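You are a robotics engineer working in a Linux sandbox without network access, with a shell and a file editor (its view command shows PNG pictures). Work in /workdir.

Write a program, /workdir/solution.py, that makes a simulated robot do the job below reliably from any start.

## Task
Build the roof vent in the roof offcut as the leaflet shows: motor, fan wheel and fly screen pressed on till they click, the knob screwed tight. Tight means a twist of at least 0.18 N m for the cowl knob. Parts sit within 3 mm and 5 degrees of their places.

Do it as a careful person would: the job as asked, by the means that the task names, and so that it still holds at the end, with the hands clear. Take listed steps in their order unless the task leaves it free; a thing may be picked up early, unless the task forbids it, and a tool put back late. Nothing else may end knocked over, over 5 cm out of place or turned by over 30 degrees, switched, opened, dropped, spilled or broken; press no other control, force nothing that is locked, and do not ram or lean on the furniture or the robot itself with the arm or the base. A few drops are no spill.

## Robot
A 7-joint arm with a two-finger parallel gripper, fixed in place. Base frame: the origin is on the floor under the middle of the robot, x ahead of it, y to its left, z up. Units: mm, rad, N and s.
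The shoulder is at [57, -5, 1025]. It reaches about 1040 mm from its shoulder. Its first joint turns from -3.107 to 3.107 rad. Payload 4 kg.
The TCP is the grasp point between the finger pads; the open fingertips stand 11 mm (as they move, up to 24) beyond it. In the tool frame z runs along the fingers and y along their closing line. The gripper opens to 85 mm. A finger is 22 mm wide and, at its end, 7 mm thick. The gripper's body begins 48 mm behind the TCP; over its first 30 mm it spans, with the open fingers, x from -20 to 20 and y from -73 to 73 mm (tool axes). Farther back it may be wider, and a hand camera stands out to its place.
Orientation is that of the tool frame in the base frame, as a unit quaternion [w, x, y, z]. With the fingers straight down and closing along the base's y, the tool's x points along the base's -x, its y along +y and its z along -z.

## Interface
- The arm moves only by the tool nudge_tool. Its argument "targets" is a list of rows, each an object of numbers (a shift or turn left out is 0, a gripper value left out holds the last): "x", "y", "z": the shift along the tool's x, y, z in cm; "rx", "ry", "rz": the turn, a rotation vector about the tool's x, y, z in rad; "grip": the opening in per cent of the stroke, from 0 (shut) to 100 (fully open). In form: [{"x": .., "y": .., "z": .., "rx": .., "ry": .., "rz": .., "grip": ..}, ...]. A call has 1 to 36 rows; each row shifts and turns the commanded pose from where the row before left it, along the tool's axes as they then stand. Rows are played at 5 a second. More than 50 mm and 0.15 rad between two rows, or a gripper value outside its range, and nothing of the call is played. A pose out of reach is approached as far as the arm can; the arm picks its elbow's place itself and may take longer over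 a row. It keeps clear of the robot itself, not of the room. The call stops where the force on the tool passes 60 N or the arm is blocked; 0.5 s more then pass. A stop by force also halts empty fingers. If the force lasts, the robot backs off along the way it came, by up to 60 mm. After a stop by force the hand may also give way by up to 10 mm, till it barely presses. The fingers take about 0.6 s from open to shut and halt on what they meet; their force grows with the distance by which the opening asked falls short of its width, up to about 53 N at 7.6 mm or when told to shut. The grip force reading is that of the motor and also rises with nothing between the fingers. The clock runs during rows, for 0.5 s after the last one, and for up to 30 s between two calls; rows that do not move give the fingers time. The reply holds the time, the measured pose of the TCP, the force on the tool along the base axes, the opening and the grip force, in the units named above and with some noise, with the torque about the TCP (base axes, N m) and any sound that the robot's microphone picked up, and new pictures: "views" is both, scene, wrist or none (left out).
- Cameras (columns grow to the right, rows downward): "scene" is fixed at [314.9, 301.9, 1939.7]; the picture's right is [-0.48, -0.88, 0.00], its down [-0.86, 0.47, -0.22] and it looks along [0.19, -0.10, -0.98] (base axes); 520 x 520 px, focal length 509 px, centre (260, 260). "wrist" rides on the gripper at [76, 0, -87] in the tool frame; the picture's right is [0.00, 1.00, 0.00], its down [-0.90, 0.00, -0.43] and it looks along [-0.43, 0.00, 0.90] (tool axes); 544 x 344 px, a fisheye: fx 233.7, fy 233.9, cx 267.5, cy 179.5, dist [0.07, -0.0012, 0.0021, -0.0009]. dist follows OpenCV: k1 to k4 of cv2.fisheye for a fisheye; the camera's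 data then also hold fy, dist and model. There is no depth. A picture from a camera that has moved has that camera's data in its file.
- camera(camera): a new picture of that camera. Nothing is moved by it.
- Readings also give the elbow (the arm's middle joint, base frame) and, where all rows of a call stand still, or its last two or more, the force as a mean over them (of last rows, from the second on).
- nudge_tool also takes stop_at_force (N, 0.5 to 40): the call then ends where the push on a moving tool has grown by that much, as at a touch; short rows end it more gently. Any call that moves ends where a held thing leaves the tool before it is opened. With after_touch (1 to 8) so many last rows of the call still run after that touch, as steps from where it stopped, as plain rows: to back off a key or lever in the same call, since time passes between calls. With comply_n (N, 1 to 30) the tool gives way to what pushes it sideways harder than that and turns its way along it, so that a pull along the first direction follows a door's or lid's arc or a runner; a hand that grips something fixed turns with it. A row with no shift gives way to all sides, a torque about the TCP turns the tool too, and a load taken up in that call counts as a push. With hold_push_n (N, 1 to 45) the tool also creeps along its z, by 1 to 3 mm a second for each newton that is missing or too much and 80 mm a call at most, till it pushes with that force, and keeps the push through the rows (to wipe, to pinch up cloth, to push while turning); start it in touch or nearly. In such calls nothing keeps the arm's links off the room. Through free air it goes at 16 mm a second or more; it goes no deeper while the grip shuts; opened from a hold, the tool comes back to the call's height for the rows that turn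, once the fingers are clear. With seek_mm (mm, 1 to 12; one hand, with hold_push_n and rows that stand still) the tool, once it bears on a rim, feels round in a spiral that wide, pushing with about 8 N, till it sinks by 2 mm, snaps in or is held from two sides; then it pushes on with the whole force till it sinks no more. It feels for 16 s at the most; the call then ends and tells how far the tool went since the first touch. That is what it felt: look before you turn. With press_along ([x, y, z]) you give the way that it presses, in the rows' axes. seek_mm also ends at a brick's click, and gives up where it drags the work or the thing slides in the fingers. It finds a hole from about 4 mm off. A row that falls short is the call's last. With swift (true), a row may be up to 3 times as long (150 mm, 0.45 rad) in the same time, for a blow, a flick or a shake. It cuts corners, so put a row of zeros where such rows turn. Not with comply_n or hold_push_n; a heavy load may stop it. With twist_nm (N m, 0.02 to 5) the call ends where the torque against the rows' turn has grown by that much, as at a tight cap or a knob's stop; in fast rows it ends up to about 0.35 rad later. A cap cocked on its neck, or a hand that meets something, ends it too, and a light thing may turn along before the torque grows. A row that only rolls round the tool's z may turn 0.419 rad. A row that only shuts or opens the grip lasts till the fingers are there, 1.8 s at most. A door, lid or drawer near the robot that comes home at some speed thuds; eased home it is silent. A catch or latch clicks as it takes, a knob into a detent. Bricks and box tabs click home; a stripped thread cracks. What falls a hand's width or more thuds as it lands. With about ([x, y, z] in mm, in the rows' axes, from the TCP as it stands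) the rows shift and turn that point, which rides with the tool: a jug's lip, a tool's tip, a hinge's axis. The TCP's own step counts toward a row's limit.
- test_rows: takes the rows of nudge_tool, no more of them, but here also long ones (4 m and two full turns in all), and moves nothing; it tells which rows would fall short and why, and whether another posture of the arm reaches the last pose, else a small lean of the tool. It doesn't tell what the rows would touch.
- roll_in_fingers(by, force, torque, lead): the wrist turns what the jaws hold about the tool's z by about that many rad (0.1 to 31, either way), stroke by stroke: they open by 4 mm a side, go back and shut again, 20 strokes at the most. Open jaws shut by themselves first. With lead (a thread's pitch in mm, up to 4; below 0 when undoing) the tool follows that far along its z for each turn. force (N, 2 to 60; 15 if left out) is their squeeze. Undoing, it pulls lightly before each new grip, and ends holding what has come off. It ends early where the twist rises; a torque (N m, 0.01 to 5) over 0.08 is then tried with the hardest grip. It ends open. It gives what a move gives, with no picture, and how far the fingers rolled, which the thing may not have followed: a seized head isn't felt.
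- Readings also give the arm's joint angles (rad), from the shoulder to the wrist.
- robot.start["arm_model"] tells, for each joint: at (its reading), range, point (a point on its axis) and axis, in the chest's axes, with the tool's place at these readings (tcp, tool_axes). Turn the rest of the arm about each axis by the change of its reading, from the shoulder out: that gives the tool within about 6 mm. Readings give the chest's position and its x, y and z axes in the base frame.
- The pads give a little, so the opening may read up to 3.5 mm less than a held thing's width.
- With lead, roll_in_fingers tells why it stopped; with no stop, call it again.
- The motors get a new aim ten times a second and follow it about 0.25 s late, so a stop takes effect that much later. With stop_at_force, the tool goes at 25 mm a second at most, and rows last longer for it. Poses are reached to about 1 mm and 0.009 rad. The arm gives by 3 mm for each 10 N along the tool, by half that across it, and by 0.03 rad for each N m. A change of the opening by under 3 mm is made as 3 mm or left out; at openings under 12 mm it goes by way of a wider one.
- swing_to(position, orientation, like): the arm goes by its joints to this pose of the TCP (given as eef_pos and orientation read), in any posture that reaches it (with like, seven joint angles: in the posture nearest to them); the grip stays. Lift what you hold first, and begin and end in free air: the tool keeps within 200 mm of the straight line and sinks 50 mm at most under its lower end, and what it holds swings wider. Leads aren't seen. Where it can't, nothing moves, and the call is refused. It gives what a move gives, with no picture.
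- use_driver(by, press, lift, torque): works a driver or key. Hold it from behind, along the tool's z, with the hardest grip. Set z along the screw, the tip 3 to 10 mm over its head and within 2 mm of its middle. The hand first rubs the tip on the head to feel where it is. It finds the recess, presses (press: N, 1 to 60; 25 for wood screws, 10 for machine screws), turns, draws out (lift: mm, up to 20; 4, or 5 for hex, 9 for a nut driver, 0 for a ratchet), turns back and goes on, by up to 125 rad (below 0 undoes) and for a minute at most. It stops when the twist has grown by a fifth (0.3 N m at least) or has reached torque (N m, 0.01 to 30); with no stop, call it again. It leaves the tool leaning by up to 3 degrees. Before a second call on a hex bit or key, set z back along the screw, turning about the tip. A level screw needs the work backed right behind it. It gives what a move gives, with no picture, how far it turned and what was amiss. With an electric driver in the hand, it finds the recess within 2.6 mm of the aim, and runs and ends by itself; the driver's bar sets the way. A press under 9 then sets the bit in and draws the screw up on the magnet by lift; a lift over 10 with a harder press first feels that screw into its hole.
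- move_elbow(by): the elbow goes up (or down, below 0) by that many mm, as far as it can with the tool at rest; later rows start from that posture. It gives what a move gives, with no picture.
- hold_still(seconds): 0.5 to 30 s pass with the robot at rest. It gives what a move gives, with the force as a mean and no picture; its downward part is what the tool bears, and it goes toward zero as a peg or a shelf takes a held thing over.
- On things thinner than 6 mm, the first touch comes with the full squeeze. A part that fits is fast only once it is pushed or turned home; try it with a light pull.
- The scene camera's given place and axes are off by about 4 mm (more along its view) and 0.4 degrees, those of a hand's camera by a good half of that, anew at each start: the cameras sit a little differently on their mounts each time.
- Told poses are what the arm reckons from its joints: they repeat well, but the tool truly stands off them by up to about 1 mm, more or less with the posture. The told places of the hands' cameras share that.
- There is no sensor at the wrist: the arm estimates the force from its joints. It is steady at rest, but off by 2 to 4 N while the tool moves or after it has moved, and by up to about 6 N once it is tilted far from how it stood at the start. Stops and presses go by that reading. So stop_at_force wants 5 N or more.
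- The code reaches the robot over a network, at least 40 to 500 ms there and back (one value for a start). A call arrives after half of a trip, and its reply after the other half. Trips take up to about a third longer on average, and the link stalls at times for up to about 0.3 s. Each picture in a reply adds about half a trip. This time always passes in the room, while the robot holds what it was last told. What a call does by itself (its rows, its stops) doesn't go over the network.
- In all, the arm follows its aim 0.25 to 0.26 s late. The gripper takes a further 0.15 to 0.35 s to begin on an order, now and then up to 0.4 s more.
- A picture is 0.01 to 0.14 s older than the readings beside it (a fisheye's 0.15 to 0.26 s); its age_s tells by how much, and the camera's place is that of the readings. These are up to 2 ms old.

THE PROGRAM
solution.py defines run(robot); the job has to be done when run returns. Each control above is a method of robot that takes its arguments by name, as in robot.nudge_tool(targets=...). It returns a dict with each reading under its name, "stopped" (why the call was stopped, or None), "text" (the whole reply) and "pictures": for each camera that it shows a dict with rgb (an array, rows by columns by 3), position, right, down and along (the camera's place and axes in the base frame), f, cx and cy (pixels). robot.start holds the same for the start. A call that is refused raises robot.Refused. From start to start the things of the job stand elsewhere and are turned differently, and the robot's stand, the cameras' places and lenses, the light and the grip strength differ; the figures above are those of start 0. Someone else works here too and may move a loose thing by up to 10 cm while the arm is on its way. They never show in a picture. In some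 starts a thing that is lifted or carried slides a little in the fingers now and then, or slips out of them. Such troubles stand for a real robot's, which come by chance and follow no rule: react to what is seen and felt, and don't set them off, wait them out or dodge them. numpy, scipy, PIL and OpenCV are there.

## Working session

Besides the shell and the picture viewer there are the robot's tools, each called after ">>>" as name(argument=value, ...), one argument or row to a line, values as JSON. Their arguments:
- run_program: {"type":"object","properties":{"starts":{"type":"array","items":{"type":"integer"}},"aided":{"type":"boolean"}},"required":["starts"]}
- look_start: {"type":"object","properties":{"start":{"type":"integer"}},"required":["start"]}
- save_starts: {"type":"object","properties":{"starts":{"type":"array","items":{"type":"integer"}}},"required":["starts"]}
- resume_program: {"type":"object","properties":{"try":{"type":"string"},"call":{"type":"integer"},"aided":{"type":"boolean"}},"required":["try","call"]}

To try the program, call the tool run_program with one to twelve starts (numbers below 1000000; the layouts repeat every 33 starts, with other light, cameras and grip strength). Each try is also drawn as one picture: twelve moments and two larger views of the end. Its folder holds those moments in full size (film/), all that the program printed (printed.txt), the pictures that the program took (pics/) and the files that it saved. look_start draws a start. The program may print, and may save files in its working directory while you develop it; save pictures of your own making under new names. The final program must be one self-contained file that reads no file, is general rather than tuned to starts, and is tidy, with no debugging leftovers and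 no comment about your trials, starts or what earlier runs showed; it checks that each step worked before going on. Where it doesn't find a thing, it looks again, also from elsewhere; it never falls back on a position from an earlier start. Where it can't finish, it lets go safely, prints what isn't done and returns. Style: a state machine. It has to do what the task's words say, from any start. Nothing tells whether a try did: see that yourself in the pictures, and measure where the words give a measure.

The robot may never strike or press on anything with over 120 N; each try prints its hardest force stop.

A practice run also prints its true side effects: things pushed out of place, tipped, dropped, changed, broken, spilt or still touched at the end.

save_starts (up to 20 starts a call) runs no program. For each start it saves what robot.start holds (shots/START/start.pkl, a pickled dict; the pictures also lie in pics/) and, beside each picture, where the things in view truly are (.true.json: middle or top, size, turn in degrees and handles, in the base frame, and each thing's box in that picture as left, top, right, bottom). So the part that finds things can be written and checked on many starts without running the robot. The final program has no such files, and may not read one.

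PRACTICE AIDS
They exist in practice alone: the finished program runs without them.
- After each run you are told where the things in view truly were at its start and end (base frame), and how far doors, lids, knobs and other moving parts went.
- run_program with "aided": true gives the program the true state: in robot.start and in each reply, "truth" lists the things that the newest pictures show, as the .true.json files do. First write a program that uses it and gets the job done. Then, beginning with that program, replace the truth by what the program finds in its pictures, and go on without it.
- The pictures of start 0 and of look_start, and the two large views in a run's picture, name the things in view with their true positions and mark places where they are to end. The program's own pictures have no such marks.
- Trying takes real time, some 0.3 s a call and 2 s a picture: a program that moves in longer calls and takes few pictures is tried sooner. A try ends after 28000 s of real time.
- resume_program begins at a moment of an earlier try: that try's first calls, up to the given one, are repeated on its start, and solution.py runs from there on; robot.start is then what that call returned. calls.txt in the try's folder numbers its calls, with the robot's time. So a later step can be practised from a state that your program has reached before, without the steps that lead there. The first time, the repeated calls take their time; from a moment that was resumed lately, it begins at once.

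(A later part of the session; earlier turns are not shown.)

```bash
cd /workdir; sed -n 1,330p src/f_job.py
```

```text
# ---------------------------------------------------------------- the job

State = enum.Enum('State', 'UNWIND SURVEY CALIBRATE NEXT_PART SEARCH LOCATE APPROACH REACH GRASP CARRY ALIGN SET_DOWN '
                           'PRESS SCREW TIGHTEN INSPECT PUT_ASIDE SLIPPED RECOVER FINISH GIVE_UP DONE')
TRIES_PER_PART = 16
MOST_STEPS = 400
KNOB_TORQUE = 0.32              # N m; the task asks for at least 0.18, and the reading is coarse
KNOB_TURN = 6 * 2 * math.pi     # from the thread's start to the cowl
STROKE = 5.2


class Job:
    """The state machine. Each state is the method of its name, and gives the next state."""

    def __init__(self, robot):
        self.robot = robot
        self.planner = Planner(robot.start)
        self.arm = Arm(robot, self.planner)
        self.things = self.planner.things
        self.todo, self.part = list(PARTS), None
        self.aside = []             # parts that first have to be moved out of the way
        self.tries, self.trouble = collections.Counter(), ''
        self.spots = []             # places on the bench where a part can be put down in between
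        self.centre = np.eye(4)     # the vent's axis in the offcut's frame
        self.decoys = []            # where something else was taken for the part
        self.lost_at = np.eye(4)    # where the part is to be looked for after a mishap
        self.grasp_plan = self.target = None
        self.clicks_before, self.presses, self.turned, self.tight = 0, 0, 0.0, False

    def run(self):
        state, steps = State.UNWIND, itertools.count()
        while state is not State.DONE:
            if next(steps) == MOST_STEPS:
                state, self.trouble = State.GIVE_UP, 'no progress'
            try:
                state = getattr(self, state.name.lower())()
            except Dropped:
                state = self.again(State.SLIPPED, 'it slipped out of the fingers')
            except (Blocked, self.robot.Refused, ValueError) as error:
                state = State.DONE if state is State.GIVE_UP else self.again(State.RECOVER, str(error))
        names = ', '.join(part.shape.name for part in self.todo)
        print(f'Not done ({self.trouble}): {names}.' if self.todo else 'The vent is built.')

    def again(self, state, trouble):
        """Counts a setback, and goes on with `state` while there are tries left."""
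        self.tries[self.name] += 1
        self.trouble = trouble
        print(f'{self.name}: {trouble}')
        return state if self.setbacks < TRIES_PER_PART else State.GIVE_UP

    @property
    def name(self):
        return self.part.shape.name if self.part else 'setting up'

    @property
    def setbacks(self):
        return self.tries[self.name]

    # -- where things are

    @property
    def offcut(self):
        return self.things[OFFCUT.name][1]

    def seat(self, height):
        """The pose on the vent's axis at a height over the bench."""
        return self.offcut @ self.centre @ frame(Z * height)

    def put(self, shape, pose):
        self.things[shape.name] = shape, pose

    def lies(self):
        """The ways in which the part in hand may lie."""
        return [shape for shape in (self.part.shape, self.part.on_side, self.part.flipped) if shape]

    def stack_top(self):
        built = [part for part in PARTS if part not in self.todo]
        return max([OFFCUT_TOP] + [part.home + part.shape.skin[:, 2].max() for part in built])

    def lookout(self, azimuth):
        """A high pose near the robot from which the hand camera sees the bench."""
        return frame(self.planner.shoulder + heading(azimuth) * 550 + Z * 135, tool_turn(azimuth, 0.5))

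    def find_offcut(self, view):
        """Seeks the offcut on many levels; it tells the bench's height."""
        peaks = [colour_peaks(view, OFFCUT, level, 1)[0] for level in self.planner.shoulder[2] - np.arange(55, 340, 40)]
        for _, pose in sorted(peaks, key=lambda peak: -peak[0])[:4]:
            found = fit([view], OFFCUT, sight(view, OFFCUT, pose, 8, 0.1, 30).pose, (10, 10, 30, 0, 0, 0.1))
            if found.support > 0.8 and found.count > 60 and colour_fit(view, OFFCUT, found.pose) > 0.3:
                away = heading(self.planner.azimuth(found.pose)) @ found.pose[:3, 0] > 0
                self.put(OFFCUT, found.pose @ upright(0, 0, 0, 0 if away else math.pi))
                self.planner.level = found.pose[2, 3]
                return

    def find_leaflet(self, view):
        for _, pose in colour_peaks(view, LEAFLET, self.planner.level, 2):
            found = sight(view, LEAFLET, pose, 56, 0.25)
            found = fit([view], LEAFLET, found.pose, (5, 5, 5, 0, 0, 0.03))
            if found.support > 0.7 and found.count > 30 and apart(found.pose, self.offcut) < 400:
                self.put(LEAFLET, found.pose)
                return

    def letdowns(self, pose):
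        """How often the part has been sought in vain at this place."""
        return sum(apart(decoy, pose) < 20 for decoy in self.decoys)

    def candidates(self, view, shape):
        """The likely places of a loose part in a picture, as (score, shape, pose)."""
        found = []
        for score, pose in colour_peaks(view, shape, self.planner.level):
            if score > 0.2 and self.planner.distance(pose) < 990:
                seen = sight(view, shape, pose, 6, 0.3 if shape.period < math.pi else None)
                likely = (1 - 0.8 * ramp(apart(pose, self.offcut), 480, 750)) * 0.6 ** self.letdowns(seen.pose)
                found.append((score * (0.4 + 0.6 * seen.support) * likely, shape, seen.pose))
        return found

    def find_parts(self, views, shapes):
        """Gives each part its best place in the pictures that no likelier thing has taken; tells the scores."""
        found = sorted((entry for view in views for shape in shapes for entry in self.candidates(view, shape)),
                       key=lambda entry: -entry[0])
        names, scores = {shape.name for shape in shapes}, {}
        for score, shape, pose in found:
            taken = [name for name in self.things if name not in names or name in scores]
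            middle = apply(pose @ inverse(shape.rest), Z * 5)
            if shape.name not in scores and not any(
                    math.dist(middle[:2], self.things[name][1][:2, 3]) < 0.8 * self.things[name][0].skin[:, 0].max() + 10
                    for name in taken if name != LEAFLET.name):
                scores[shape.name] = score
                self.put(shape, pose)
        return scores

    def look_for(self, view, name, reach, turn_by):
        """Sights a thing near its known place in a picture of the hand camera."""
        view.cover[1:] = [thing for other, thing in self.things.items() if other != name]
        return sight(view, *self.things[name], reach, turn_by)

    def neighbours(self, pose, within):
        """The other loose parts whose edge is that near to a place, the nearest first."""
        def gap(part):
            shape, place = self.things[part.shape.name]
            return apart(place, pose) - shape.skin[:, 0].max()

        loose = [part for part in self.todo if part is not self.part and part.shape.name in self.things]
        return sorted((part for part in loose if gap(part) < within), key=gap)

    def measure_neighbours(self, view, pose):
        """Measures the loose parts round a place more exactly than the survey could."""
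        for name in [part.shape.name for part in self.neighbours(pose, 160)]:
            found = self.look_for(view, name, 20, 0.2)
            if found.support > 0.75 and found.count > 30:
                self.put(self.things[name][0], found.pose)

    def register(self, view, pose):
        """Measures the offcut in a picture with the part at `pose`, so that the arm's small errors drop out."""
        cover = view.cover
        view.cover = cover + [(self.part.shape, pose)] + [self.things[part.shape.name] for part in PARTS if part not in self.todo]
        shifts = np.array(list(itertools.product(np.arange(-3.0, 3.1), repeat=3)))
        found = fit([view], OFFCUT, best_match(view, OFFCUT, [self.offcut], shifts), (1, 1, 1, 0, 0, 0.006), widths=(3, 2, 1.5))
        view.cover, rise = cover, found.pose[2, 3] - self.planner.level
        if found.support > 0.75 and found.count > 15 and abs(rise) < 3:
            view.camera = shifted(view.camera, -Z * rise)
            self.put(OFFCUT, shifted(found.pose, -Z * rise))

    # -- states

    def unwind(self):
        """Brings the arm into its working posture, high over the bench's edge and with the elbow up."""
        arm, azimuth = self.arm, self.planner.azimuth(self.arm.pose)
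        with contextlib.suppress(Blocked):
            arm.rise(self.lookout(azimuth)[2, 3] - arm.pose[2, 3], 40)
        for side in (0.0, -0.3, 0.3, -0.6) if arm.pose[2, 3] > self.planner.level + 220 else ():
            with contextlib.suppress(self.robot.Refused):
                arm.swing(self.lookout(azimuth + side))
                break
        return self.way_on()

    def survey(self):
        """Finds the offcut, the leaflet and the parts, with the arm in one place after another."""
        scene = View(self.robot.start['pictures']['scene'])
        middle = scene.eye + scene.camera[:3, 2] * (scene.eye[2] - self.planner.shoulder[2] + 150) / -scene.camera[2, 2]
        ahead = self.planner.azimuth(frame(middle))
        first = math.copysign(0.8, self.planner.azimuth(self.arm.pose) - ahead)
        views = [scene]
        self.arm.grip(85)
        for side, enough in zip((first, 0.0, -first, -1.6 * first, 1.6 * first), (0.5, 0.5, 0.35, 0.35, 0.35)):
            self.arm.travel(self.lookout(ahead + side))
            views += [self.arm.look('scene'), self.arm.look()]
            for view in views[-2:] + views[:1]:
                if OFFCUT.name not in self.things:
                    self.find_offcut(view)
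                if OFFCUT.name in self.things and LEAFLET.name not in self.things:
                    self.find_leaflet(view)
            if LEAFLET.name in self.things:
                scores = self.find_parts(views, [MOTOR_ON_SIDE if part.shape is MOTOR else part.shape for part in PARTS])
                if sum(score > enough for score in scores.values()) == len(PARTS):
                    break
        if LEAFLET.name not in self.things:
            self.trouble = 'the offcut and the leaflet were not both found'
            return State.GIVE_UP
        return State.CALIBRATE

    def calibrate(self):
        """Measures the offcut and the hand camera's mount from turned views, and the height by a touch."""
        arm, views = self.arm, []
        azimuth = self.planner.azimuth(self.offcut)
        for twist, height in ((-1.7, 170), (-0.5, 110), (0.6, 150), (1.8, 110)):
            arm.travel(self.planner.within_reach(frame(apply(self.offcut, Z * height), tool_turn(azimuth + twist))))
            views.append(arm.look())
            if len(views) == 1:
                self.put(OFFCUT, sight(views[0], OFFCUT, self.offcut, 20, 0.06, 15).pose)
        mount_spread = (2.5, 2.5, 2.5, 0.005, 0.005, 0.005)
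        found = fit(views, OFFCUT, self.offcut, (10, 10, 10, 0, 0, 0.05), None, mount_spread, (7, 5, 4, 3, 2, 1.5))
        if found.support < 0.75:
            del self.things[OFFCUT.name]
            return self.again(State.SURVEY, 'the offcut was not seen well')
        tips = apply(found.pose, (-78, 0, OFFCUT_TOP))
        above = frame(tips + Z * (fingertip(0) + 15), tool_turn(azimuth))
        arm.travel(shifted(above, Z * 12))
        arm.grip(0)
        arm.go(above, step=10)
        views.append(arm.look())
        error = arm.touch_height(34) - tips[2]
        arm.rise(30)
        if abs(error) > 12:
            return self.again(State.CALIBRATE, 'the offcut was not felt where it was seen')
        mount = inverse(views[0].told) @ shifted(views[0].camera, Z * error)
        for view in views:
            view.camera = view.told @ mount
        found = fit(views, OFFCUT, shifted(found.pose, Z * error), (10, 10, 0.1, 0, 0, 0.05), None, mount_spread)
        arm.mount = inverse(views[0].told) @ views[0].camera
        for shape, pose in list(self.things.values()):
            self.put(shape, shifted(pose, Z * (found.pose[2, 3] - self.planner.level)))
        self.put(OFFCUT, found.pose)
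        self.planner.level = found.pose[2, 3]
        corners = [self.things[shape.name][1][:2, 3] for shape in (SEAL, BODY, OFFCUT) if shape.name in self.things]
        self.spots = [np.average(corners, 0, weights) for weights in itertools.product((3, 1, 0), repeat=len(corners))
                      if sum(weights)]
        return State.NEXT_PART

    def next_part(self):
        if not self.todo:
            return State.FINISH
        self.part, self.decoys, self.clicks_before = (self.aside or self.todo)[0], [], self.arm.clicks
        return State.APPROACH if self.name in self.things else State.SEARCH

    def search(self):
        """Looks for the part all over the bench from high up; if it does not show there, it may lie beside the vent."""
        azimuth = self.planner.azimuth(self.things.pop(self.name)[1] if self.name in self.things else self.offcut)
        self.arm.grip(85)
        views = []
        for side in (0.0, -0.7, 0.7):
            self.arm.travel(self.lookout(azimuth + side))
            views += [self.arm.look(), self.arm.look('scene')]
            score = self.find_parts(views, self.lies()).get(self.name, 0)
            if score > 0.5:
                break
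        nooks = [self.offcut @ frame(heading(side * QUARTER) * 90) for side in range(4)]
        if score > 0.42 * 0.8 ** sum(map(self.letdowns, nooks)):
            self.lost_at = self.things[self.name][1]
        else:
            self.lost_at = min(nooks, key=lambda nook: (self.letdowns(nook), apart(nook, self.lost_at)))
        return State.LOCATE

    def locate(self):
        """Looks from three sides for a part that has fallen or moved, however it lies and whatever it lies on."""
        arm, planner, middle = self.arm, self.planner, self.lost_at[:3, 3]
        height = planner.level + max(140, self.stack_top() + 85 if apart(self.lost_at, self.offcut) < 220 else 0)
        self.things.pop(self.name, None)
        arm.grip(85)
        azimuth, (x, y, _) = planner.azimuth(self.lost_at), middle - self.offcut[:3, 3]
        best = math.atan2(y, x) - azimuth if 40 < math.hypot(x, y) < 160 else 0      # past the vent, not over it
        twists = sorted(sorted(np.arange(-2, 3) * 1.2, key=lambda twist: abs(wrap(twist - best)))[:3], reverse=arm.twist() > 0)
        views = [arm.look_from(frame((*middle[:2], height), tool_turn(azimuth + twist))) for twist in twists]
        for view in views:
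            view.cover += self.things.values()
        score, shape, pose = max(
            ((score * 0.85 ** self.letdowns(found.pose), shape, found.pose) for shape in self.lies()
             for score, found in locate(views, shape, resting_places(shape, planner.ground, middle, 115))),
            key=lambda entry: entry[0])
        if score < 0.5:
            self.decoys.append(self.lost_at)
        if score < max(0.45, 0.72 - 0.05 * self.setbacks):
            self.lost_at = pose if score >= 0.5 else self.lost_at
            return self.again(State.LOCATE if score >= 0.5 else State.SEARCH, 'it was not seen for certain')
        if self.part.on_side and abs(pose[2, 2]) < 0.8:
            shape = self.part.on_side
        pose = self.levelled(shape, pose)
        self.put(shape, pose)
        if state := self.seated():
            return state
        if shape is BODY and PARTS[0] not in self.todo:     # it may have knocked the seal, which is then looked at again
            self.todo, self.aside = list(PARTS), [] if self.on_bench(pose) else [self.part]
            return State.NEXT_PART
        return State.APPROACH

    def levelled(self, shape, pose):
        """The pose with what a fit cannot tell taken out: a round thing's spin, and a flat thing's slight tilt."""
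        if shape is self.part.on_side:
            spun = turned_about(pose, Z, np.arange(-3.14, 3.14, 0.02), pose)
            pose = min(spun, key=lambda pose: tilt_of(pose @ inverse(shape.rest)))
        foot = pose @ inverse(shape.rest)
        for level in self.planner.level + np.array([0, OFFCUT_TOP]):
            if abs(foot[2, 3] - level) < 4 and tilt_of(foot) < 0.02 + 2.5 / shape.radius:
                middle = apply(foot, Z * 8)
                return upright(*middle[:2], level, yaw_of(foot)) @ shape.rest
        return pose

    def free_spots(self, near):
        """The places on the bench that may have room for the part; near and roomy ones first."""
        radius = max(np.abs(self.part.shape.skin[:, :2]).max(), 30)
        outline = np.concatenate([circle(radius * share, 8) for share in (1.0, 0.65, 0.3)])

        def crowded(spot, margin):
            return self.planner.collides(outline + (*spot, self.planner.level), margin, [self.name])

        return sorted((spot for spot in self.spots if math.dist(spot, self.offcut[:2, 3]) > 100 and not crowded(spot, 12)),
                      key=lambda spot: math.dist(spot, near[:2, 3]) + 150 * crowded(spot, 35))

    def plan(self, shape, pose):
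        """Chooses a grasp and a target: the part's seat, a step toward upright, or first a handier spot."""
        part, planner = self.part, self.planner
        yaws = np.arange(0, 2 * math.pi, math.pi / 8)
        spots = [[upright(*spot, planner.level, yaw) for yaw in yaws] for spot in self.free_spots(pose)]
        seats = [self.seat(part.loose) @ upright(0, 0, 0, yaw) for yaw in yaws[::4 if part.hold.radius else 1]]

        def onward(pose, spots):
            if shape is part.shape:
                grasps = upright_grasps(part, part.hold.leans)
                return planner.transfer(part, pose, grasps, seats, self.hover_height() - part.loose)
```

```bash
cd /workdir; sed -n 330,690p src/f_job.py
```

```text
                return planner.transfer(part, pose, grasps, seats, self.hover_height() - part.loose)
            return planner.righting(part, shape, pose, spots)

        def handy(standing):
            targets = [spot @ shape.rest for spot in standing]
            if shape is part.on_side:
                return [target for target in targets if onward(target, [standing])]
            return targets if onward(targets[0], [standing]) else []

        def plans():
            if part not in self.aside:
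                yield onward(pose, spots)
            for grasps in plain_grasps(part, shape):
                grasps = [grasp for grasp in grasps if planner.hand_fits(part, pose, grasp, 5)]
                for standing in spots if grasps else ():
                    if part not in self.aside or apart(standing[0], pose) > 60:
                        yield planner.transfer(part, pose, grasps, handy(standing))

        return next(filter(None, plans()), None)

    def hover_height(self):
        return self.stack_top() + 10

    def on_offcut(self, pose):
        return OFFCUT.holds(self.offcut, [np.r_[pose[:2, 3], self.planner.level + 20]], 0)[0] or apart(pose, self.offcut) < 80

    def on_bench(self, foot):
        return abs(foot[2, 3] - self.planner.level) < 1 and tilt_of(foot) < 0.02

    def view_pose(self, shape, pose, tool, above):
        """The tool's pose for a look at a part, with the fingertips that far above its top."""
        return shifted(tool, Z * (apply(pose, shape.skin)[:, 2].max() + above + 24 - tool[2, 3]))

    def approach(self):
        """Goes over the part, finds it exactly and plans how to take it."""
        part, (shape, pose) = self.part, self.things[self.name]
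        foot = pose @ inverse(shape.rest)
        self.arm.grip(55)
        view = self.arm.look_from(self.view_pose(shape, pose, frame(foot[:3, 3], tool_turn(self.planner.azimuth(pose))), 55))
        self.measure_neighbours(view, pose)
        # From one side the two ends of the lying knob look too much alike, so its known heading is kept.
        found = self.look_for(view, self.name, 16, 0.05 if tilt_of(foot) > 0.02 else 0.5 if shape is KNOB_ON_SIDE else None)
        if found.support < (0.55 if colour_fit(view, shape, found.pose) > 0.3 else 0.7):
            return self.lose('it is not where it was')
        pose = found.pose
        if shape in (KNOB, KNOB_FLIPPED) and shows_bore(view, pose) != (shape is KNOB_FLIPPED):
            shape, pose = KNOB if shape is KNOB_FLIPPED else KNOB_FLIPPED, pose @ KNOB_FLIPPED.rest
        self.put(shape, pose)
        if self.on_bench(foot):
            self.spots.append((pose @ inverse(shape.rest))[:2, 3])
        if state := self.seated():
            return state
        cowl, knob = PARTS[-2:]
        if self.todo == [knob] and apart(pose, self.offcut) < 108 and pose[2, 3] < self.planner.level + cowl.home:
            self.todo, self.aside = [cowl, knob], [cowl, knob]
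            return self.again(State.NEXT_PART, 'it lies under the cowl, which has to come off again')
        if plan := self.plan(shape, pose):
            self.grasp_plan, self.target = plan
            return State.REACH
        self.aside = self.aside or self.neighbours(pose, 70)[:1]
        if self.aside and part not in self.aside:
            return self.again(State.NEXT_PART, 'another part is in the way')
        return self.lose('no grasp has room and is in reach')

    def lose(self, trouble):
        """Doubts the part's place, and has it looked for afresh round there."""
        self.lost_at = self.things[self.name][1]
        self.decoys.append(self.lost_at)
        return self.again(State.LOCATE, trouble)

    def still_there(self, view):
        """Updates the part's pose from a close picture; tells whether it is where it was."""
        shape, pose = self.things[self.name]
        found = self.look_for(view, self.name, 4, 0.05)
        if found.support < (0.33 if shape.radius < 50 else 0.6) or apart(found.pose, pose) > 4:
            return False
        self.put(shape, found.pose)
        return True

    def grasp_tool(self):
        return self.things[self.name][1] @ self.grasp_plan

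    def reach(self):
        """Takes the open fingers down round the part."""
        arm, (shape, pose) = self.arm, self.things[self.name]
        arm.grip(width_of(self.part, self.grasp_plan) + self.part.hold.slack)
        if not self.still_there(arm.look_from(self.view_pose(shape, pose, self.grasp_tool(), 10))):
            return self.again(State.APPROACH, 'it has been moved')
        tool = self.grasp_tool()
        up = unit(Z - tool[:3, 1] * tool[2, 1])     # as steep as can be between the pads
        arm.go(shifted(tool, up * min((arm.pose[2, 3] - 3 - tool[2, 3]) / up[2], 45)), step=10)
        if arm.feel(shifted(tool, up * 1.5), 9, 5) and arm.pose[2, 3] > tool[2, 3] + 4:
            return self.again(State.RECOVER, 'the fingers met something')
        return State.GRASP if self.still_there(arm.look()) else self.again(State.RECOVER, 'it has been moved')

    def grasp(self):
        """Grips the part and lifts it a little."""
        arm = self.arm
        arm.settle(self.grasp_tool())
        arm.grip(0)
        if abs(arm.gap - width_of(self.part, self.grasp_plan)) > 4:
            return self.again(State.RECOVER, 'the grip missed')
        arm.hold(*self.things[self.name])
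        self.clicks_before, self.presses, self.turned, self.tight = arm.clicks, 0, 0.0, False
        arm.rise(20, 7)
        return State.CARRY if self.check_hold(arm.look()) else self.again(State.PUT_ASIDE, 'it sits badly in the fingers')

    def check_hold(self, view):
        """Updates the part's pose in the fingers; tells whether it was seen there."""
        shape, in_hand = self.arm.held
        found = sight_in_hand(view, shape, self.arm.pose, self.arm.pose @ in_hand)
        if found.support > 0.45:
            self.arm.held = shape, inverse(self.arm.pose) @ found.pose
        self.put(shape, self.arm.pose @ self.arm.held[1])
        return found.support > 0.45

    def tool_for(self, pose):
        return pose @ inverse(self.arm.held[1])

    def carry_to(self, pose):
        self.arm.travel(self.planner.within_reach(self.tool_for(pose), self.planner.easy_span + 15))

    def carry(self):
        """Takes the part over its seat, or sets it on the bench as planned."""
        arm, part = self.arm, self.part
        if self.on_offcut(self.target):
            self.carry_to(shifted(self.target, Z * (self.hover_height() - part.loose)))
            return State.ALIGN
        self.carry_to(shifted(self.target, Z * 20))
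        if self.check_hold(arm.look()):
            arm.go(shifted(self.tool_for(self.target), Z * 10), step=10)
        by_blade = arm.held[0] is WHEEL_FLIPPED     # that hold does not bear being pressed on the bench
        arm.feel(shifted(self.tool_for(self.target), Z * (2 if by_blade else -6)))
        arm.release()
        arm.rise(40)
        self.aside = [other for other in self.aside if other is not part]
        for shape in self.lies():
            if abs(shape.rest[2, 2] - self.target[2, 2]) < 0.1:
                self.put(shape, self.levelled(shape, self.target))
                return State.NEXT_PART
        self.lost_at = self.target
        return State.LOCATE

    def align(self):
        """Brings the part just over its seat, looking at both till they stay in line."""
        arm, part = self.arm, self.part
        for step in range(4):
            view = arm.look()
            self.register(view, arm.pose @ arm.held[1])
            if not self.check_hold(view):
                return self.again(State.PUT_ASIDE, 'it sits badly in the fingers')
            yaw = yaw_of(inverse(self.offcut) @ arm.pose @ arm.held[1])
            self.target = self.seat(part.clear) @ upright(0, 0, 0, yaw - wrap(yaw, QUARTER) * bool(part.hold.radius))
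            goal = shifted(self.tool_for(self.target), Z * 6)
            if step and arm.error(goal) < 2.5:
                break
            arm.go(shifted(goal, Z * max(3, arm.pose[2, 3] - goal[2, 3])), goal, step=10)
        arm.go(shifted(goal, -Z * 3))
        arm.settle(shifted(goal, -Z * 3))
        return State.SET_DOWN

    def set_down(self):
        """Lowers the part by feel till it bears, and lets go."""
        arm, part = self.arm, self.part
        shape, in_hand = arm.held
        below = shifted(self.tool_for(self.target), Z * (part.loose - part.clear - 7))

        def too_high(*holds):
            return max((arm.pose @ hold)[2, 3] for hold in holds) - self.planner.level - part.loose

        if shape is SEAL:       # it has no rim to catch on
            arm.feel(shifted(below, -Z * 5))
        else:
            # A slide in the fingers may have been misjudged, so the hold as it was taken counts too.
            for force in (6, 9):
                arm.feel(below, force)
                if too_high(in_hand, inverse(self.grasp_plan)) < 2.5:
                    break
            else:
                arm.seek()
            if too_high(in_hand) > 2.5:
                arm.rise(part.clear + 8 - part.loose - too_high(in_hand), 5)
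                return self.again(State.ALIGN if self.setbacks % 3 < 2 else State.PUT_ASIDE, 'it did not go onto its seat')
        self.put(shape, arm.pose @ in_hand)
        arm.release()
        if shape is KNOB:
            return State.SCREW
        arm.rise(shape.skin[:, 2].max() - part.hold.low + 8)
        return State.INSPECT

    def press(self):
        """Pushes the part home with the fingertips."""
        arm, (opening, height) = self.arm, self.part.press
        bearing = self.seat(self.part.loose + height)[:3, 3]
        clear = self.part.shape.skin[:, 2].max() - height + 12
        above = frame(bearing + Z * (fingertip(opening) + clear), tool_turn(twist_and_tilt(arm.pose)[0]))
        rotation = self.planner.within_reach(above, self.planner.easy_span + 12)[:3, :3]
        lower_edge = -rotation[:, 0] * np.clip(rotation[2, 0] * 150, -11, 11)
        tool = frame(bearing - rotation[:, 2] * fingertip(opening) - lower_edge, rotation)
        arm.grip(opening)
        arm.go(shifted(tool, Z * clear), shifted(tool, Z * 7), step=10)
        arm.settle(shifted(tool, Z * 6), 1.5)
        arm.feel(shifted(tool, -Z * 8))
        if arm.pose[2, 3] - tool[2, 3] < 4 and arm.clicks == self.clicks_before:
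            arm.push_till_click()
            self.presses += 1
        arm.rise(clear)
        return State.INSPECT

    def take_knob(self, twist, opening):
        """Turns the open hand to that twist and grips the knob on its stud."""
        arm, hold = self.arm, self.part.hold
        arm.roll_to(twist, 0.4)
        place = self.seat(self.part.home + 3 + fingertip(hold.width))[:3, 3]
        tool = frame(place, tool_turn(twist_and_tilt(arm.pose)[0]))
        arm.settle(self.planner.within_reach(tool, self.planner.easy_span + 12), 1.3)
        arm.grip(opening)

    def screw(self):
        """Turns the knob down its stud, stroke by stroke and with a light grip, till it bears."""
        arm, width = self.arm, self.part.hold.width
        self.take_knob(STROKE / 2, width - 3)
        if arm.gap < width - 2:
            arm.grip(width + 10)
            arm.rise(30)
            self.lost_at = self.offcut
            return self.again(State.LOCATE, 'it is not on the stud')
        before = arm.twist()
        stopped = arm.roll_to(-STROKE / 2, 0.4 if self.turned < KNOB_TURN - STROKE else 0.2, 2.0, twist_nm=0.3)
        self.turned += max(before - arm.twist(), 0.5)
        arm.grip(width + 10)
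        return State.TIGHTEN if stopped or self.turned > KNOB_TURN else State.SCREW

    def tighten(self):
        """Turns the knob on a little at a time with the full grip; the twist is read as the fingers let go."""
        arm = self.arm
        for attempt in range(7):
            self.take_knob(arm.twist() if attempt else 1.0, 0)
            arm.roll_to(arm.twist() - 0.25, 0.05)
            loaded = arm.torque
            arm.grip(self.part.hold.width + 10)
            self.tight = loaded - arm.torque > KNOB_TORQUE
            if self.tight or (loaded - arm.torque < 0.1 and attempt):
                break
        if not self.tight and self.turned < KNOB_TURN + 2 * STROKE:
            return State.SCREW
        arm.rise(30)
        return State.INSPECT

    def inspect(self):
        """Checks from above that the part sits in its place."""
        arm, part = self.arm, self.part
        shape, pose = self.things[part.shape.name]
        home = self.seat(part.home) @ upright(0, 0, 0, yaw_of(inverse(self.offcut) @ pose))
        arm.grip(60)
        view = arm.look_from(self.view_pose(shape, home, frame(home[:3, 3], tool_turn(self.planner.azimuth(home))), 35))
        self.register(view, home)
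        level = sight(view, shape, home, 4, 0.1 if part.hold.radius else None)
        found = plainest(shape, level, fit([view], shape, level.pose, (3, 3, 2, 0.05, 0.05, 0.05 * bool(shape.period))))
        self.put(shape, found.pose if found.support > 0.45 else home)
        self.lost_at = home
        return (found.support > 0.45 or self.clicked()) and self.seated() or self.again(State.LOCATE, 'it is not in its place')

    def clicked(self):
        return bool(self.part.press) and self.arm.clicks > self.clicks_before

    def seated(self):
        """What is to be done next if the part is on its seat; None if it is not."""
        part = self.part
        shape, pose = self.things[part.shape.name]
        off = inverse(self.seat(part.home)) @ pose
        aside, above = math.hypot(*off[:2, 3]), off[2, 3]
        yaw = abs(wrap(yaw_of(off), QUARTER)) if part.hold.radius else 0
        placed = aside < (1.5 if shape is SEAL else 2.5) and -3 < above < part.loose - part.home + 3 \
            and tilt_of(off) < (0.05 if shape.radius > 45 else 0.15) and yaw < 0.03
        if not (placed or self.clicked()) or (part in self.aside and part.shape is COWL):
            return None
        if shape is KNOB and not (self.tight and above < 3.5):
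            self.turned = 0.0
            return self.again(State.SCREW, 'it is not tight')
        if part.press and not self.clicked() and self.presses < 3:
            return self.again(State.PRESS, 'it has not clicked') if self.presses else State.PRESS
        if shape in (BODY, SCREEN) and placed:
            self.centre = self.centre @ frame(off[:3, 3] * (1, 1, 0))
        self.put(part.shape, self.seat(part.home) @ upright(0, 0, 0, yaw_of(off)))
        self.todo, self.aside = PARTS[PARTS.index(part) + 1:], []
        return State.NEXT_PART

    def put_aside(self):
        """Sets the held part down on a free spot of the bench, however it hangs in the fingers."""
        arm = self.arm
        shape, in_hand = arm.held
        now = arm.pose @ in_hand
        drop = apply(now, shape.skin)[:, 2].min() - self.planner.level
        places = [shifted(now, np.r_[spot - now[:2, 3], -drop]) for spot in self.free_spots(now) + [now[:2, 3]]]
        down = min(places, key=lambda place: self.planner.collides(apply(place, shape.skin), 8, [self.name]))
        self.carry_to(shifted(down, Z * 30))
        arm.feel(shifted(arm.pose, -Z * 55), 6, 4)
        self.lost_at = down
        arm.release()
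        arm.rise(60)
        return State.LOCATE

    def slipped(self):
        """A part that is still caught by its tip is put aside; one that fell is looked for below the hand."""
        arm = self.arm
        shape, in_hand = arm.held
        self.lost_at = arm.pose @ in_hand
        if arm.gap > 2 and shape in (MOTOR, SCREEN):
            arm.hold(shape, shifted(self.lost_at, -Z * (shape.skin[:, 2].max() - self.part.hold.low - 10)))
            return State.PUT_ASIDE
        arm.release()
        arm.rise(60)
        return State.LOCATE

    def recover(self):
        """Frees the hand after a setback."""
        arm = self.arm
        if not arm.held:
            arm.release()
        with contextlib.suppress(Blocked):
            arm.rise(40)
        return State.UNWIND if self.trouble == FELL_SHORT else self.way_on()

    def way_on(self):
        """The state with which the work starts, or starts again after a setback."""
        if not self.part:
            return State.SURVEY
        if self.arm.held:
            return State.PUT_ASIDE
        if self.name not in self.things:
            return State.SEARCH
        self.lost_at = self.things[self.name][1]
        return State.LOCATE

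    def finish(self):
        self.arm.grip(85)
        self.arm.travel(self.lookout(self.planner.azimuth(self.offcut)))
        return State.DONE

    def give_up(self):
        """Lets go of what is held, on the bench, and takes the hand clear."""
        if self.arm.held:
            with contextlib.suppress(Dropped, Blocked):
                self.put_aside()
        self.arm.grip(max(self.arm.gap, 55))
        self.arm.rise(80)
        return State.DONE


def run(robot):
    Job(robot).run()
```

```bash
cd /workdir; cat src/d_planning.py src/a_geometry.py
```

```text
# ---------------------------------------------------------------- planning

def tool_turn(yaw, lean=0.0):
    """The tool's orientation with the camera toward `yaw` and the fingers leaning that way by `lean`."""
    return turn(Z * yaw) @ turn(-Y * lean) @ DOWN


def twist_and_tilt(pose):
    x, y, z, w = Rotation.from_matrix(pose[:3, :3] @ DOWN).as_quat()
    twist = 2 * math.atan2(z, w)
    return twist, turn_of(turn(-Z * twist) @ pose[:3, :3] @ DOWN)


def grasp_pose(point, yaw, lean, hold):
    """The tool's pose with its pads evenly about the upright line through `point`, over the heights of the hold."""
    rotation = tool_turn(yaw, lean)
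    tips = point + heading(yaw) * (hold.high - hold.low) / 2 * math.tan(lean) + Z * (hold.low + 11 * abs(math.sin(lean)))
    return frame(tips - rotation[:, 2] * fingertip(hold.width), rotation)


def upright_grasps(part, leans):
    """The ways to hold a standing part, as tool poses in its own frame."""
    hold = part.hold
    yaws = np.arange(0, 2 * math.pi, QUARTER if part.shape is SEAL else math.pi / 12)
    return [grasp_pose(heading(yaw + side * QUARTER) * hold.radius, yaw, lean, hold)
            for yaw in yaws for lean in leans for side in ((-1, 1) if hold.radius else (0,))]


def side_grasps(part, leans):
    """The ways to hold a part that lies on its side, the fingers leaning from its head toward its foot."""
    rest, grasps = part.on_side.rest, []
    middle = min(rest[2, 3], -rest[0, 3])
    for lean, flip in itertools.product(leans, (0, math.pi)):
        rotation = tool_turn(math.pi, lean) @ turn(Z * flip)
        beyond = min(10, (middle - 2 - 11 * abs(math.sin(lean))) / math.cos(lean))
        grasps.append(inverse(rest) @ frame(Z * rest[2, 3] - rotation[:, 2] * (fingertip(part.hold.width) - beyond), rotation))
    return grasps


def blade_grasp(lean):
    """The hold on the flipped wheel: across the tip of its first blade, the fingers leaning toward the hub."""
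    rotation = tool_turn(math.pi, lean)
    return inverse(WHEEL_FLIPPED.rest) @ frame((42.75, 0, 15.8) - rotation[:, 2] * (fingertip(22) - 8), rotation)


def spins_of(shape):
    """Turns about its axis that leave a part looking the same."""
    return [upright(0, 0, 0, angle) for angle in np.arange(0, 6.2, shape.period or math.pi / 6)]


def end_grasps(part):
    """The ways to hold a part that lies on its side by its two ends."""
    length, rest = np.ptp(part.shape.skin[:, 2]), part.on_side.rest
    middle = apply(rest, Z * length / 2)
    rotations = [tool_turn(yaw, lean) for yaw in (QUARTER, -QUARTER) for lean in (0.0, 0.3, -0.3)]
    return [inverse(rest) @ frame(middle - rotation[:, 2] * (fingertip(length) - 7), rotation) for rotation in rotations]


def plain_grasps(part, shape):
    """The ways to hold a part so as to move it as it lies: firm ones, then shallow ones for tight places."""
    if shape is part.on_side:
        firm = side_grasps(part, (0.0, 0.25, -0.25, 0.5, -0.5))
    elif shape is WHEEL_FLIPPED:
        firm = [spin @ blade_grasp(lean) for spin in spins_of(shape) for lean in (0.0, 0.3, 0.6)]
    else:
        firm = [inverse(shape.rest) @ grasp for grasp in upright_grasps(part, np.arange(0, 1, 0.16))]
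    shallow = [grasp @ frame(-Z * min(5, 0.4 * (part.hold.high - part.hold.low))) for grasp in firm]
    return firm, shallow + (end_grasps(part) if shape is part.on_side else [])


def width_of(part, grasp):
    """The opening at which the pads meet the part."""
    return np.ptp(part.shape.skin[:, 2]) if abs(grasp[2, 1]) > 0.9 else part.hold.width


class Planner:
    """Knows the arm's reach and what stands on the bench, and plans grasps and ways."""

    def __init__(self, start):
        model = start['arm_model']
        chest = frame(start['chest position'], np.array(start['chest axes']).T)
        points = apply(chest, model['point'])
        self.shoulder = np.r_[points[0, :2], points[1, 2]]
        self.upper, self.fore = math.dist(points[1], points[3]), math.dist(points[3], points[5])
        self.hand = math.dist(points[5], apply(chest, model['tcp']))
        self.easy_span = self.upper + self.fore - 22
        self.level = -math.inf  # the bench's height, once it is known
        self.things = {}        # name: (shape, pose)

    def azimuth(self, pose):
        return math.atan2(pose[1, 3] - self.shoulder[1], pose[0, 3] - self.shoulder[0])

    def distance(self, pose):
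        return math.dist(pose[:2, 3], self.shoulder[:2])

    def to_wrist(self, pose):
        return pose[:3, 3] - pose[:3, 2] * self.hand - self.shoulder

    def span(self, pose):
        return np.linalg.norm(self.to_wrist(pose))

    def wrist_out(self, pose):
        return math.hypot(*self.to_wrist(pose)[:2])

    def kept_out(self, pose, distance):
        """The pose, moved out from the robot if the wrist is nearer to it than `distance`."""
        return shifted(pose, unit(self.to_wrist(pose) * (1, 1, 0)) * max(0, distance - self.wrist_out(pose)))

    def posture(self, pose):
        """The joint angles for a tool pose with the elbow straight up, and the elbow's height."""
        wrist = self.to_wrist(pose)
        span = np.clip(np.linalg.norm(wrist), 150, self.upper + self.fore - 0.1)
        swivel = math.atan2(wrist[1], wrist[0])
        lift = math.atan2(math.hypot(*wrist[:2]), wrist[2]) \
            - math.acos((self.upper ** 2 + span ** 2 - self.fore ** 2) / (2 * self.upper * span))
        bend = math.acos((span ** 2 - self.upper ** 2 - self.fore ** 2) / (2 * self.upper * self.fore))
        left = turn(-Y * (lift + bend)) @ turn(-Z * swivel) @ pose[:3, :3] @ turn(Z * math.pi)
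        roll, flex = -math.atan2(left[1, 2], left[0, 2]), math.acos(np.clip(left[2, 2], -1, 1))
        spin = -math.atan2(left[2, 1], -left[2, 0])
        if abs(roll) > 2.4:
            roll, flex, spin = wrap(roll + math.pi), -flex, wrap(spin + math.pi)
        return np.array([swivel, lift, 0, bend, roll, flex, spin]), self.shoulder[2] + self.upper * math.cos(lift)

    def strain(self, pose):
        """How awkward a tool pose is for the arm; infinite if it is out of reach."""
        joints, span = self.posture(pose)[0], self.span(pose)
        twist = abs(wrap(twist_and_tilt(pose)[0] - self.azimuth(pose)))
        if span > self.easy_span + 8 or joints[3] > 2.4 or abs(joints[5]) > 1.95 or max(abs(joints[6]), twist) > 2.6:
            return math.inf
        return 0.25 * twist ** 2 + ramp(span, self.easy_span - 45, self.easy_span + 8) + ramp(-abs(joints[5]), -0.45, 0)

    def within_reach(self, pose, span=None):
        """The pose, with the fingers leaning outward just as far as the arm needs to get there."""
        axis = heading(self.azimuth(pose) - QUARTER)
        for lean in np.arange(0, 1.1, 0.01):
            leaning = frame(pose[:3, 3], turn(axis * lean) @ pose[:3, :3])
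            excess = self.span(leaning) - (span or self.easy_span)
            if excess <= 0:
                return leaning
        return shifted(leaning, -unit(self.to_wrist(leaning)) * excess)

    def collides(self, points, margin, without=()):
        return any(shape.holds(pose, points, margin).any()
                   for name, (shape, pose) in self.things.items() if name not in without)

    def ground(self, places):
        """The heights of the known things at an array of (x, y) places."""
        heights = np.full(places.shape[:-1], self.level, np.float32)
        for z in self.level + np.arange(1, 160, 2):
            points = np.dstack([places, np.full(heights.shape, z)])
            for shape, pose in self.things.values():
                heights[shape.holds(pose, points, 1)] = z
        return heights

    def hand_fits(self, part, pose, grasp, margin, without=()):
        """Whether the open hand has room round a part; the fingers may come closer to things than the rest of it."""
        tool, without = pose @ grasp, [part.shape.name, *without]
        skin = hand_shape(round(width_of(part, grasp) + part.hold.slack)).skin
        fingers, rest = apply(tool, skin[skin[:, 2] > -14]), apply(tool, skin[skin[:, 2] <= -14])
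        return not (rest[:, 2].min() < self.level + 8 or fingers[:, 2].min() < self.level
                    or self.collides(rest, margin, without) or self.collides(fingers + Z * margin / 3, margin / 3, without))

    def between(self, a, b, step, angle=0.12):
        """Poses from after `a` to `b`; the tool turns the way round that keeps its last joint in range."""
        turns = []
        for pose in (a, b):
            twist, tilt = twist_and_tilt(pose)
            turns.append(np.r_[self.azimuth(pose) + wrap(twist - self.azimuth(pose)), tilt])
        count = max(1, math.ceil(math.dist(a[:3, 3], b[:3, 3]) / step), math.ceil(math.dist(*turns) / angle))
        return [frame(place, turn(Z * twist) @ turn(tilt) @ DOWN) for place, (twist, *tilt)
                in zip(line(a[:3, 3], b[:3, 3], count + 1)[1:], line(*turns, count + 1)[1:])]

    def route(self, start, goal, skin, without=(), margin=14):
        """A low way for the tool, with the points `skin` fixed to it, that passes over or round things."""
        span = max(self.easy_span, self.span(start), self.span(goal)) + 0.5
        low, best = min(start[2, 3], goal[2, 3]), None
        nearest = min(430, self.wrist_out(start), self.wrist_out(goal))
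        direct = [start] + self.between(start, goal, 25)
        inward = -heading(self.azimuth(direct[len(direct) // 2]))
        for bow in (0, 60, 130, 200):
            way = [self.kept_out(shifted(pose, inward * bow * math.sin(share) + Z * (low - pose[2, 3])), nearest)
                   for pose, share in zip(direct, np.linspace(0, math.pi, len(direct)))]
            lifts = np.array([self.lift_needed(pose, skin, without, margin, span) for pose in way], float)
            lifts[[0, -1]] = np.maximum(lifts[[0, -1]], (start[2, 3] - low, goal[2, 3] - low))
            run = np.cumsum([0] + [apart(a, b) + 4 for a, b in zip(way, way[1:])])
            lifts = (lifts - np.maximum(np.abs(run - run[:, None]) - 32, 0)).max(1)
            cost = lifts.max() + bow / 3
            if best is None or cost < best[0]:
                best = cost, [self.within_reach(shifted(pose, Z * lift), span) for pose, lift in zip(way, lifts)]
            if lifts.max() < abs(start[2, 3] - goal[2, 3]) + 45:
                break
        return best[1] + [goal]

    def lift_needed(self, pose, skin, without, margin, span):
        for lift in range(0, 330, 10):
            points = apply(self.within_reach(shifted(pose, Z * lift), span), skin)
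            if points[:, 2].min() > self.level + margin and not self.collides(points, margin, without):
                break
        return lift

    def easiest(self, options, cost, fits):
        """The cheapest option that fits with much room, else with little."""
        costs = [cost(option) for option in options]
        ranked = [options[i] for i in np.argsort(costs) if costs[i] < math.inf]
        return next((option for margin in (14, 5) for option in ranked if fits(option, margin)), None)

    def target_for(self, part, grasp, targets, rise):
        """Of the target poses the one that suits this grasp best, or None."""
        below = [other.shape.name for other in PARTS[:PARTS.index(part)]] + [OFFCUT.name]

        def fits(target, margin):
            if apart(target, self.things[OFFCUT.name][1]) < 20:
                return self.hand_fits(part, target, grasp, margin, below)
            return self.hand_fits(part, target, grasp, margin) \
                and not self.collides(apply(target, part.shape.skin), margin + 3, [part.shape.name])

        return self.easiest(targets, lambda target: self.strain(target @ grasp)
                            + self.strain(shifted(target @ grasp, Z * rise)), fits)

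    def transfer(self, part, pose, grasps, targets, rise=25):
        """A grasp of the part at `pose` and a target to which it can take the part, or None."""
        def cost(grasp):
            tool = pose @ grasp
            return self.strain(tool) + self.strain(shifted(tool, Z * 25)) + 4 * (math.pi - tilt_of(tool))

        def fits(grasp, margin):
            return self.hand_fits(part, pose, grasp, margin) and self.target_for(part, grasp, targets, rise) is not None

        grasp = self.easiest(grasps, cost, fits)
        return None if grasp is None else (grasp, self.target_for(part, grasp, targets, rise))

    def righting(self, part, shape, pose, spots):
        """The transfer that takes a lying or flipped part a step toward upright at the first spot that allows it."""
        for standing in spots:
            if shape is part.on_side:
                ways = [(side_grasps(part, (0.6, 0.78, 0.96)), standing)]
            else:
                if shape is WHEEL_FLIPPED:      # turned like a page, and let go leaning so far that it falls upright
                    grasps = [blade_grasp(1.0)]
                    targets = [spot @ frame(-X * 45.5, turn(-Y * 1.1)) @ frame((45.5, 0, -2)) for spot in standing]
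                else:
                    grasps = side_grasps(part, (-0.78,))
                    targets = [spot @ part.on_side.rest for spot in standing
                               if self.transfer(part, spot @ part.on_side.rest, side_grasps(part, (0.78,)), standing)]
                spins = sorted(spins_of(shape), key=lambda spin: min(self.strain(pose @ spin @ grasp) for grasp in grasps))
                ways = [([spin @ grasp for grasp in grasps], [target @ inverse(spin) for target in targets]) for spin in spins]
            for way in ways:
                if found := self.transfer(part, pose, *way):
                    return found
        return None

"""Builds the roof vent in the roof offcut: seal, body, motor, fan wheel, fly screen, cowl, knob.

The file holds, in this order: geometry, models of the parts, vision, motion planning, the arm,
and the job as a state machine. Lengths are mm, angles rad, forces N. A pose is a 4 x 4 matrix
in the base frame; a part's own frame lies in the middle of its foot, with z along its axis.
"""
import collections
import contextlib
import enum
import functools
import itertools
import math

import cv2
import numpy as np
from scipy.spatial.transform import Rotation

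# ---------------------------------------------------------------- geometry

X, Y, Z = np.eye(3)
DOWN = np.diag([1.0, -1.0, -1.0])       # fingers down, the hand camera on the +x side


def turn(vector):
    return cv2.Rodrigues(np.asarray(vector, float))[0]


def turn_of(rotation):
    return Rotation.from_matrix(rotation).as_rotvec()


def frame(place=(0, 0, 0), rotation=np.eye(3)):
    pose = np.eye(4)
    pose[:3, :3], pose[:3, 3] = rotation, place
    return pose


def upright(x, y, z, yaw=0.0):
    return frame((x, y, z), turn(Z * yaw))


def inverse(pose):
    return frame(-pose[:3, 3] @ pose[:3, :3], pose[:3, :3].T)


def apply(pose, points):
    return np.asarray(points, float) @ pose[:3, :3].T + pose[:3, 3]


def shifted(pose, by):
    return frame(pose[:3, 3] + by, pose[:3, :3])


def wrap(angle, period=2 * math.pi):
    return (angle + period / 2) % period - period / 2


def heading(angle):
    return np.array([math.cos(angle), math.sin(angle), 0.0])


def unit(vectors):
    return vectors / (np.linalg.norm(vectors, axis=-1, keepdims=True) + 1e-9)


def yaw_of(pose):
    return math.atan2(pose[1, 0] - pose[0, 1], pose[0, 0] + pose[1, 1])


def tilt_of(pose):
    return math.acos(np.clip(pose[2, 2], -1, 1))


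def apart(a, b):
    """The level distance between two poses."""
    return math.hypot(*(a[:2, 3] - b[:2, 3]))


def ramp(values, low, high):
    return np.clip((values - low) / (high - low), 0, 1)


def circle(radius, z, count=16):
    angles = np.arange(count) * 2 * math.pi / count
    return np.c_[radius * np.cos(angles), radius * np.sin(angles), np.full(count, float(z))]


def square(half, z, count=4, longer=0.0, span=0.8):
    """Points on the four sides, `count` on each; `longer` adds to the half length along y."""
    along, ones = np.linspace(-span, span, count), np.ones(count)
    sides = np.r_[np.c_[ones, along], np.c_[-along, ones], np.c_[-ones, -along], np.c_[along, -ones]]
    return np.c_[sides * (half, half + longer), np.full(4 * count, float(z))]


def line(a, b, count):
    return np.linspace(np.asarray(a, float), np.asarray(b, float), count)
```

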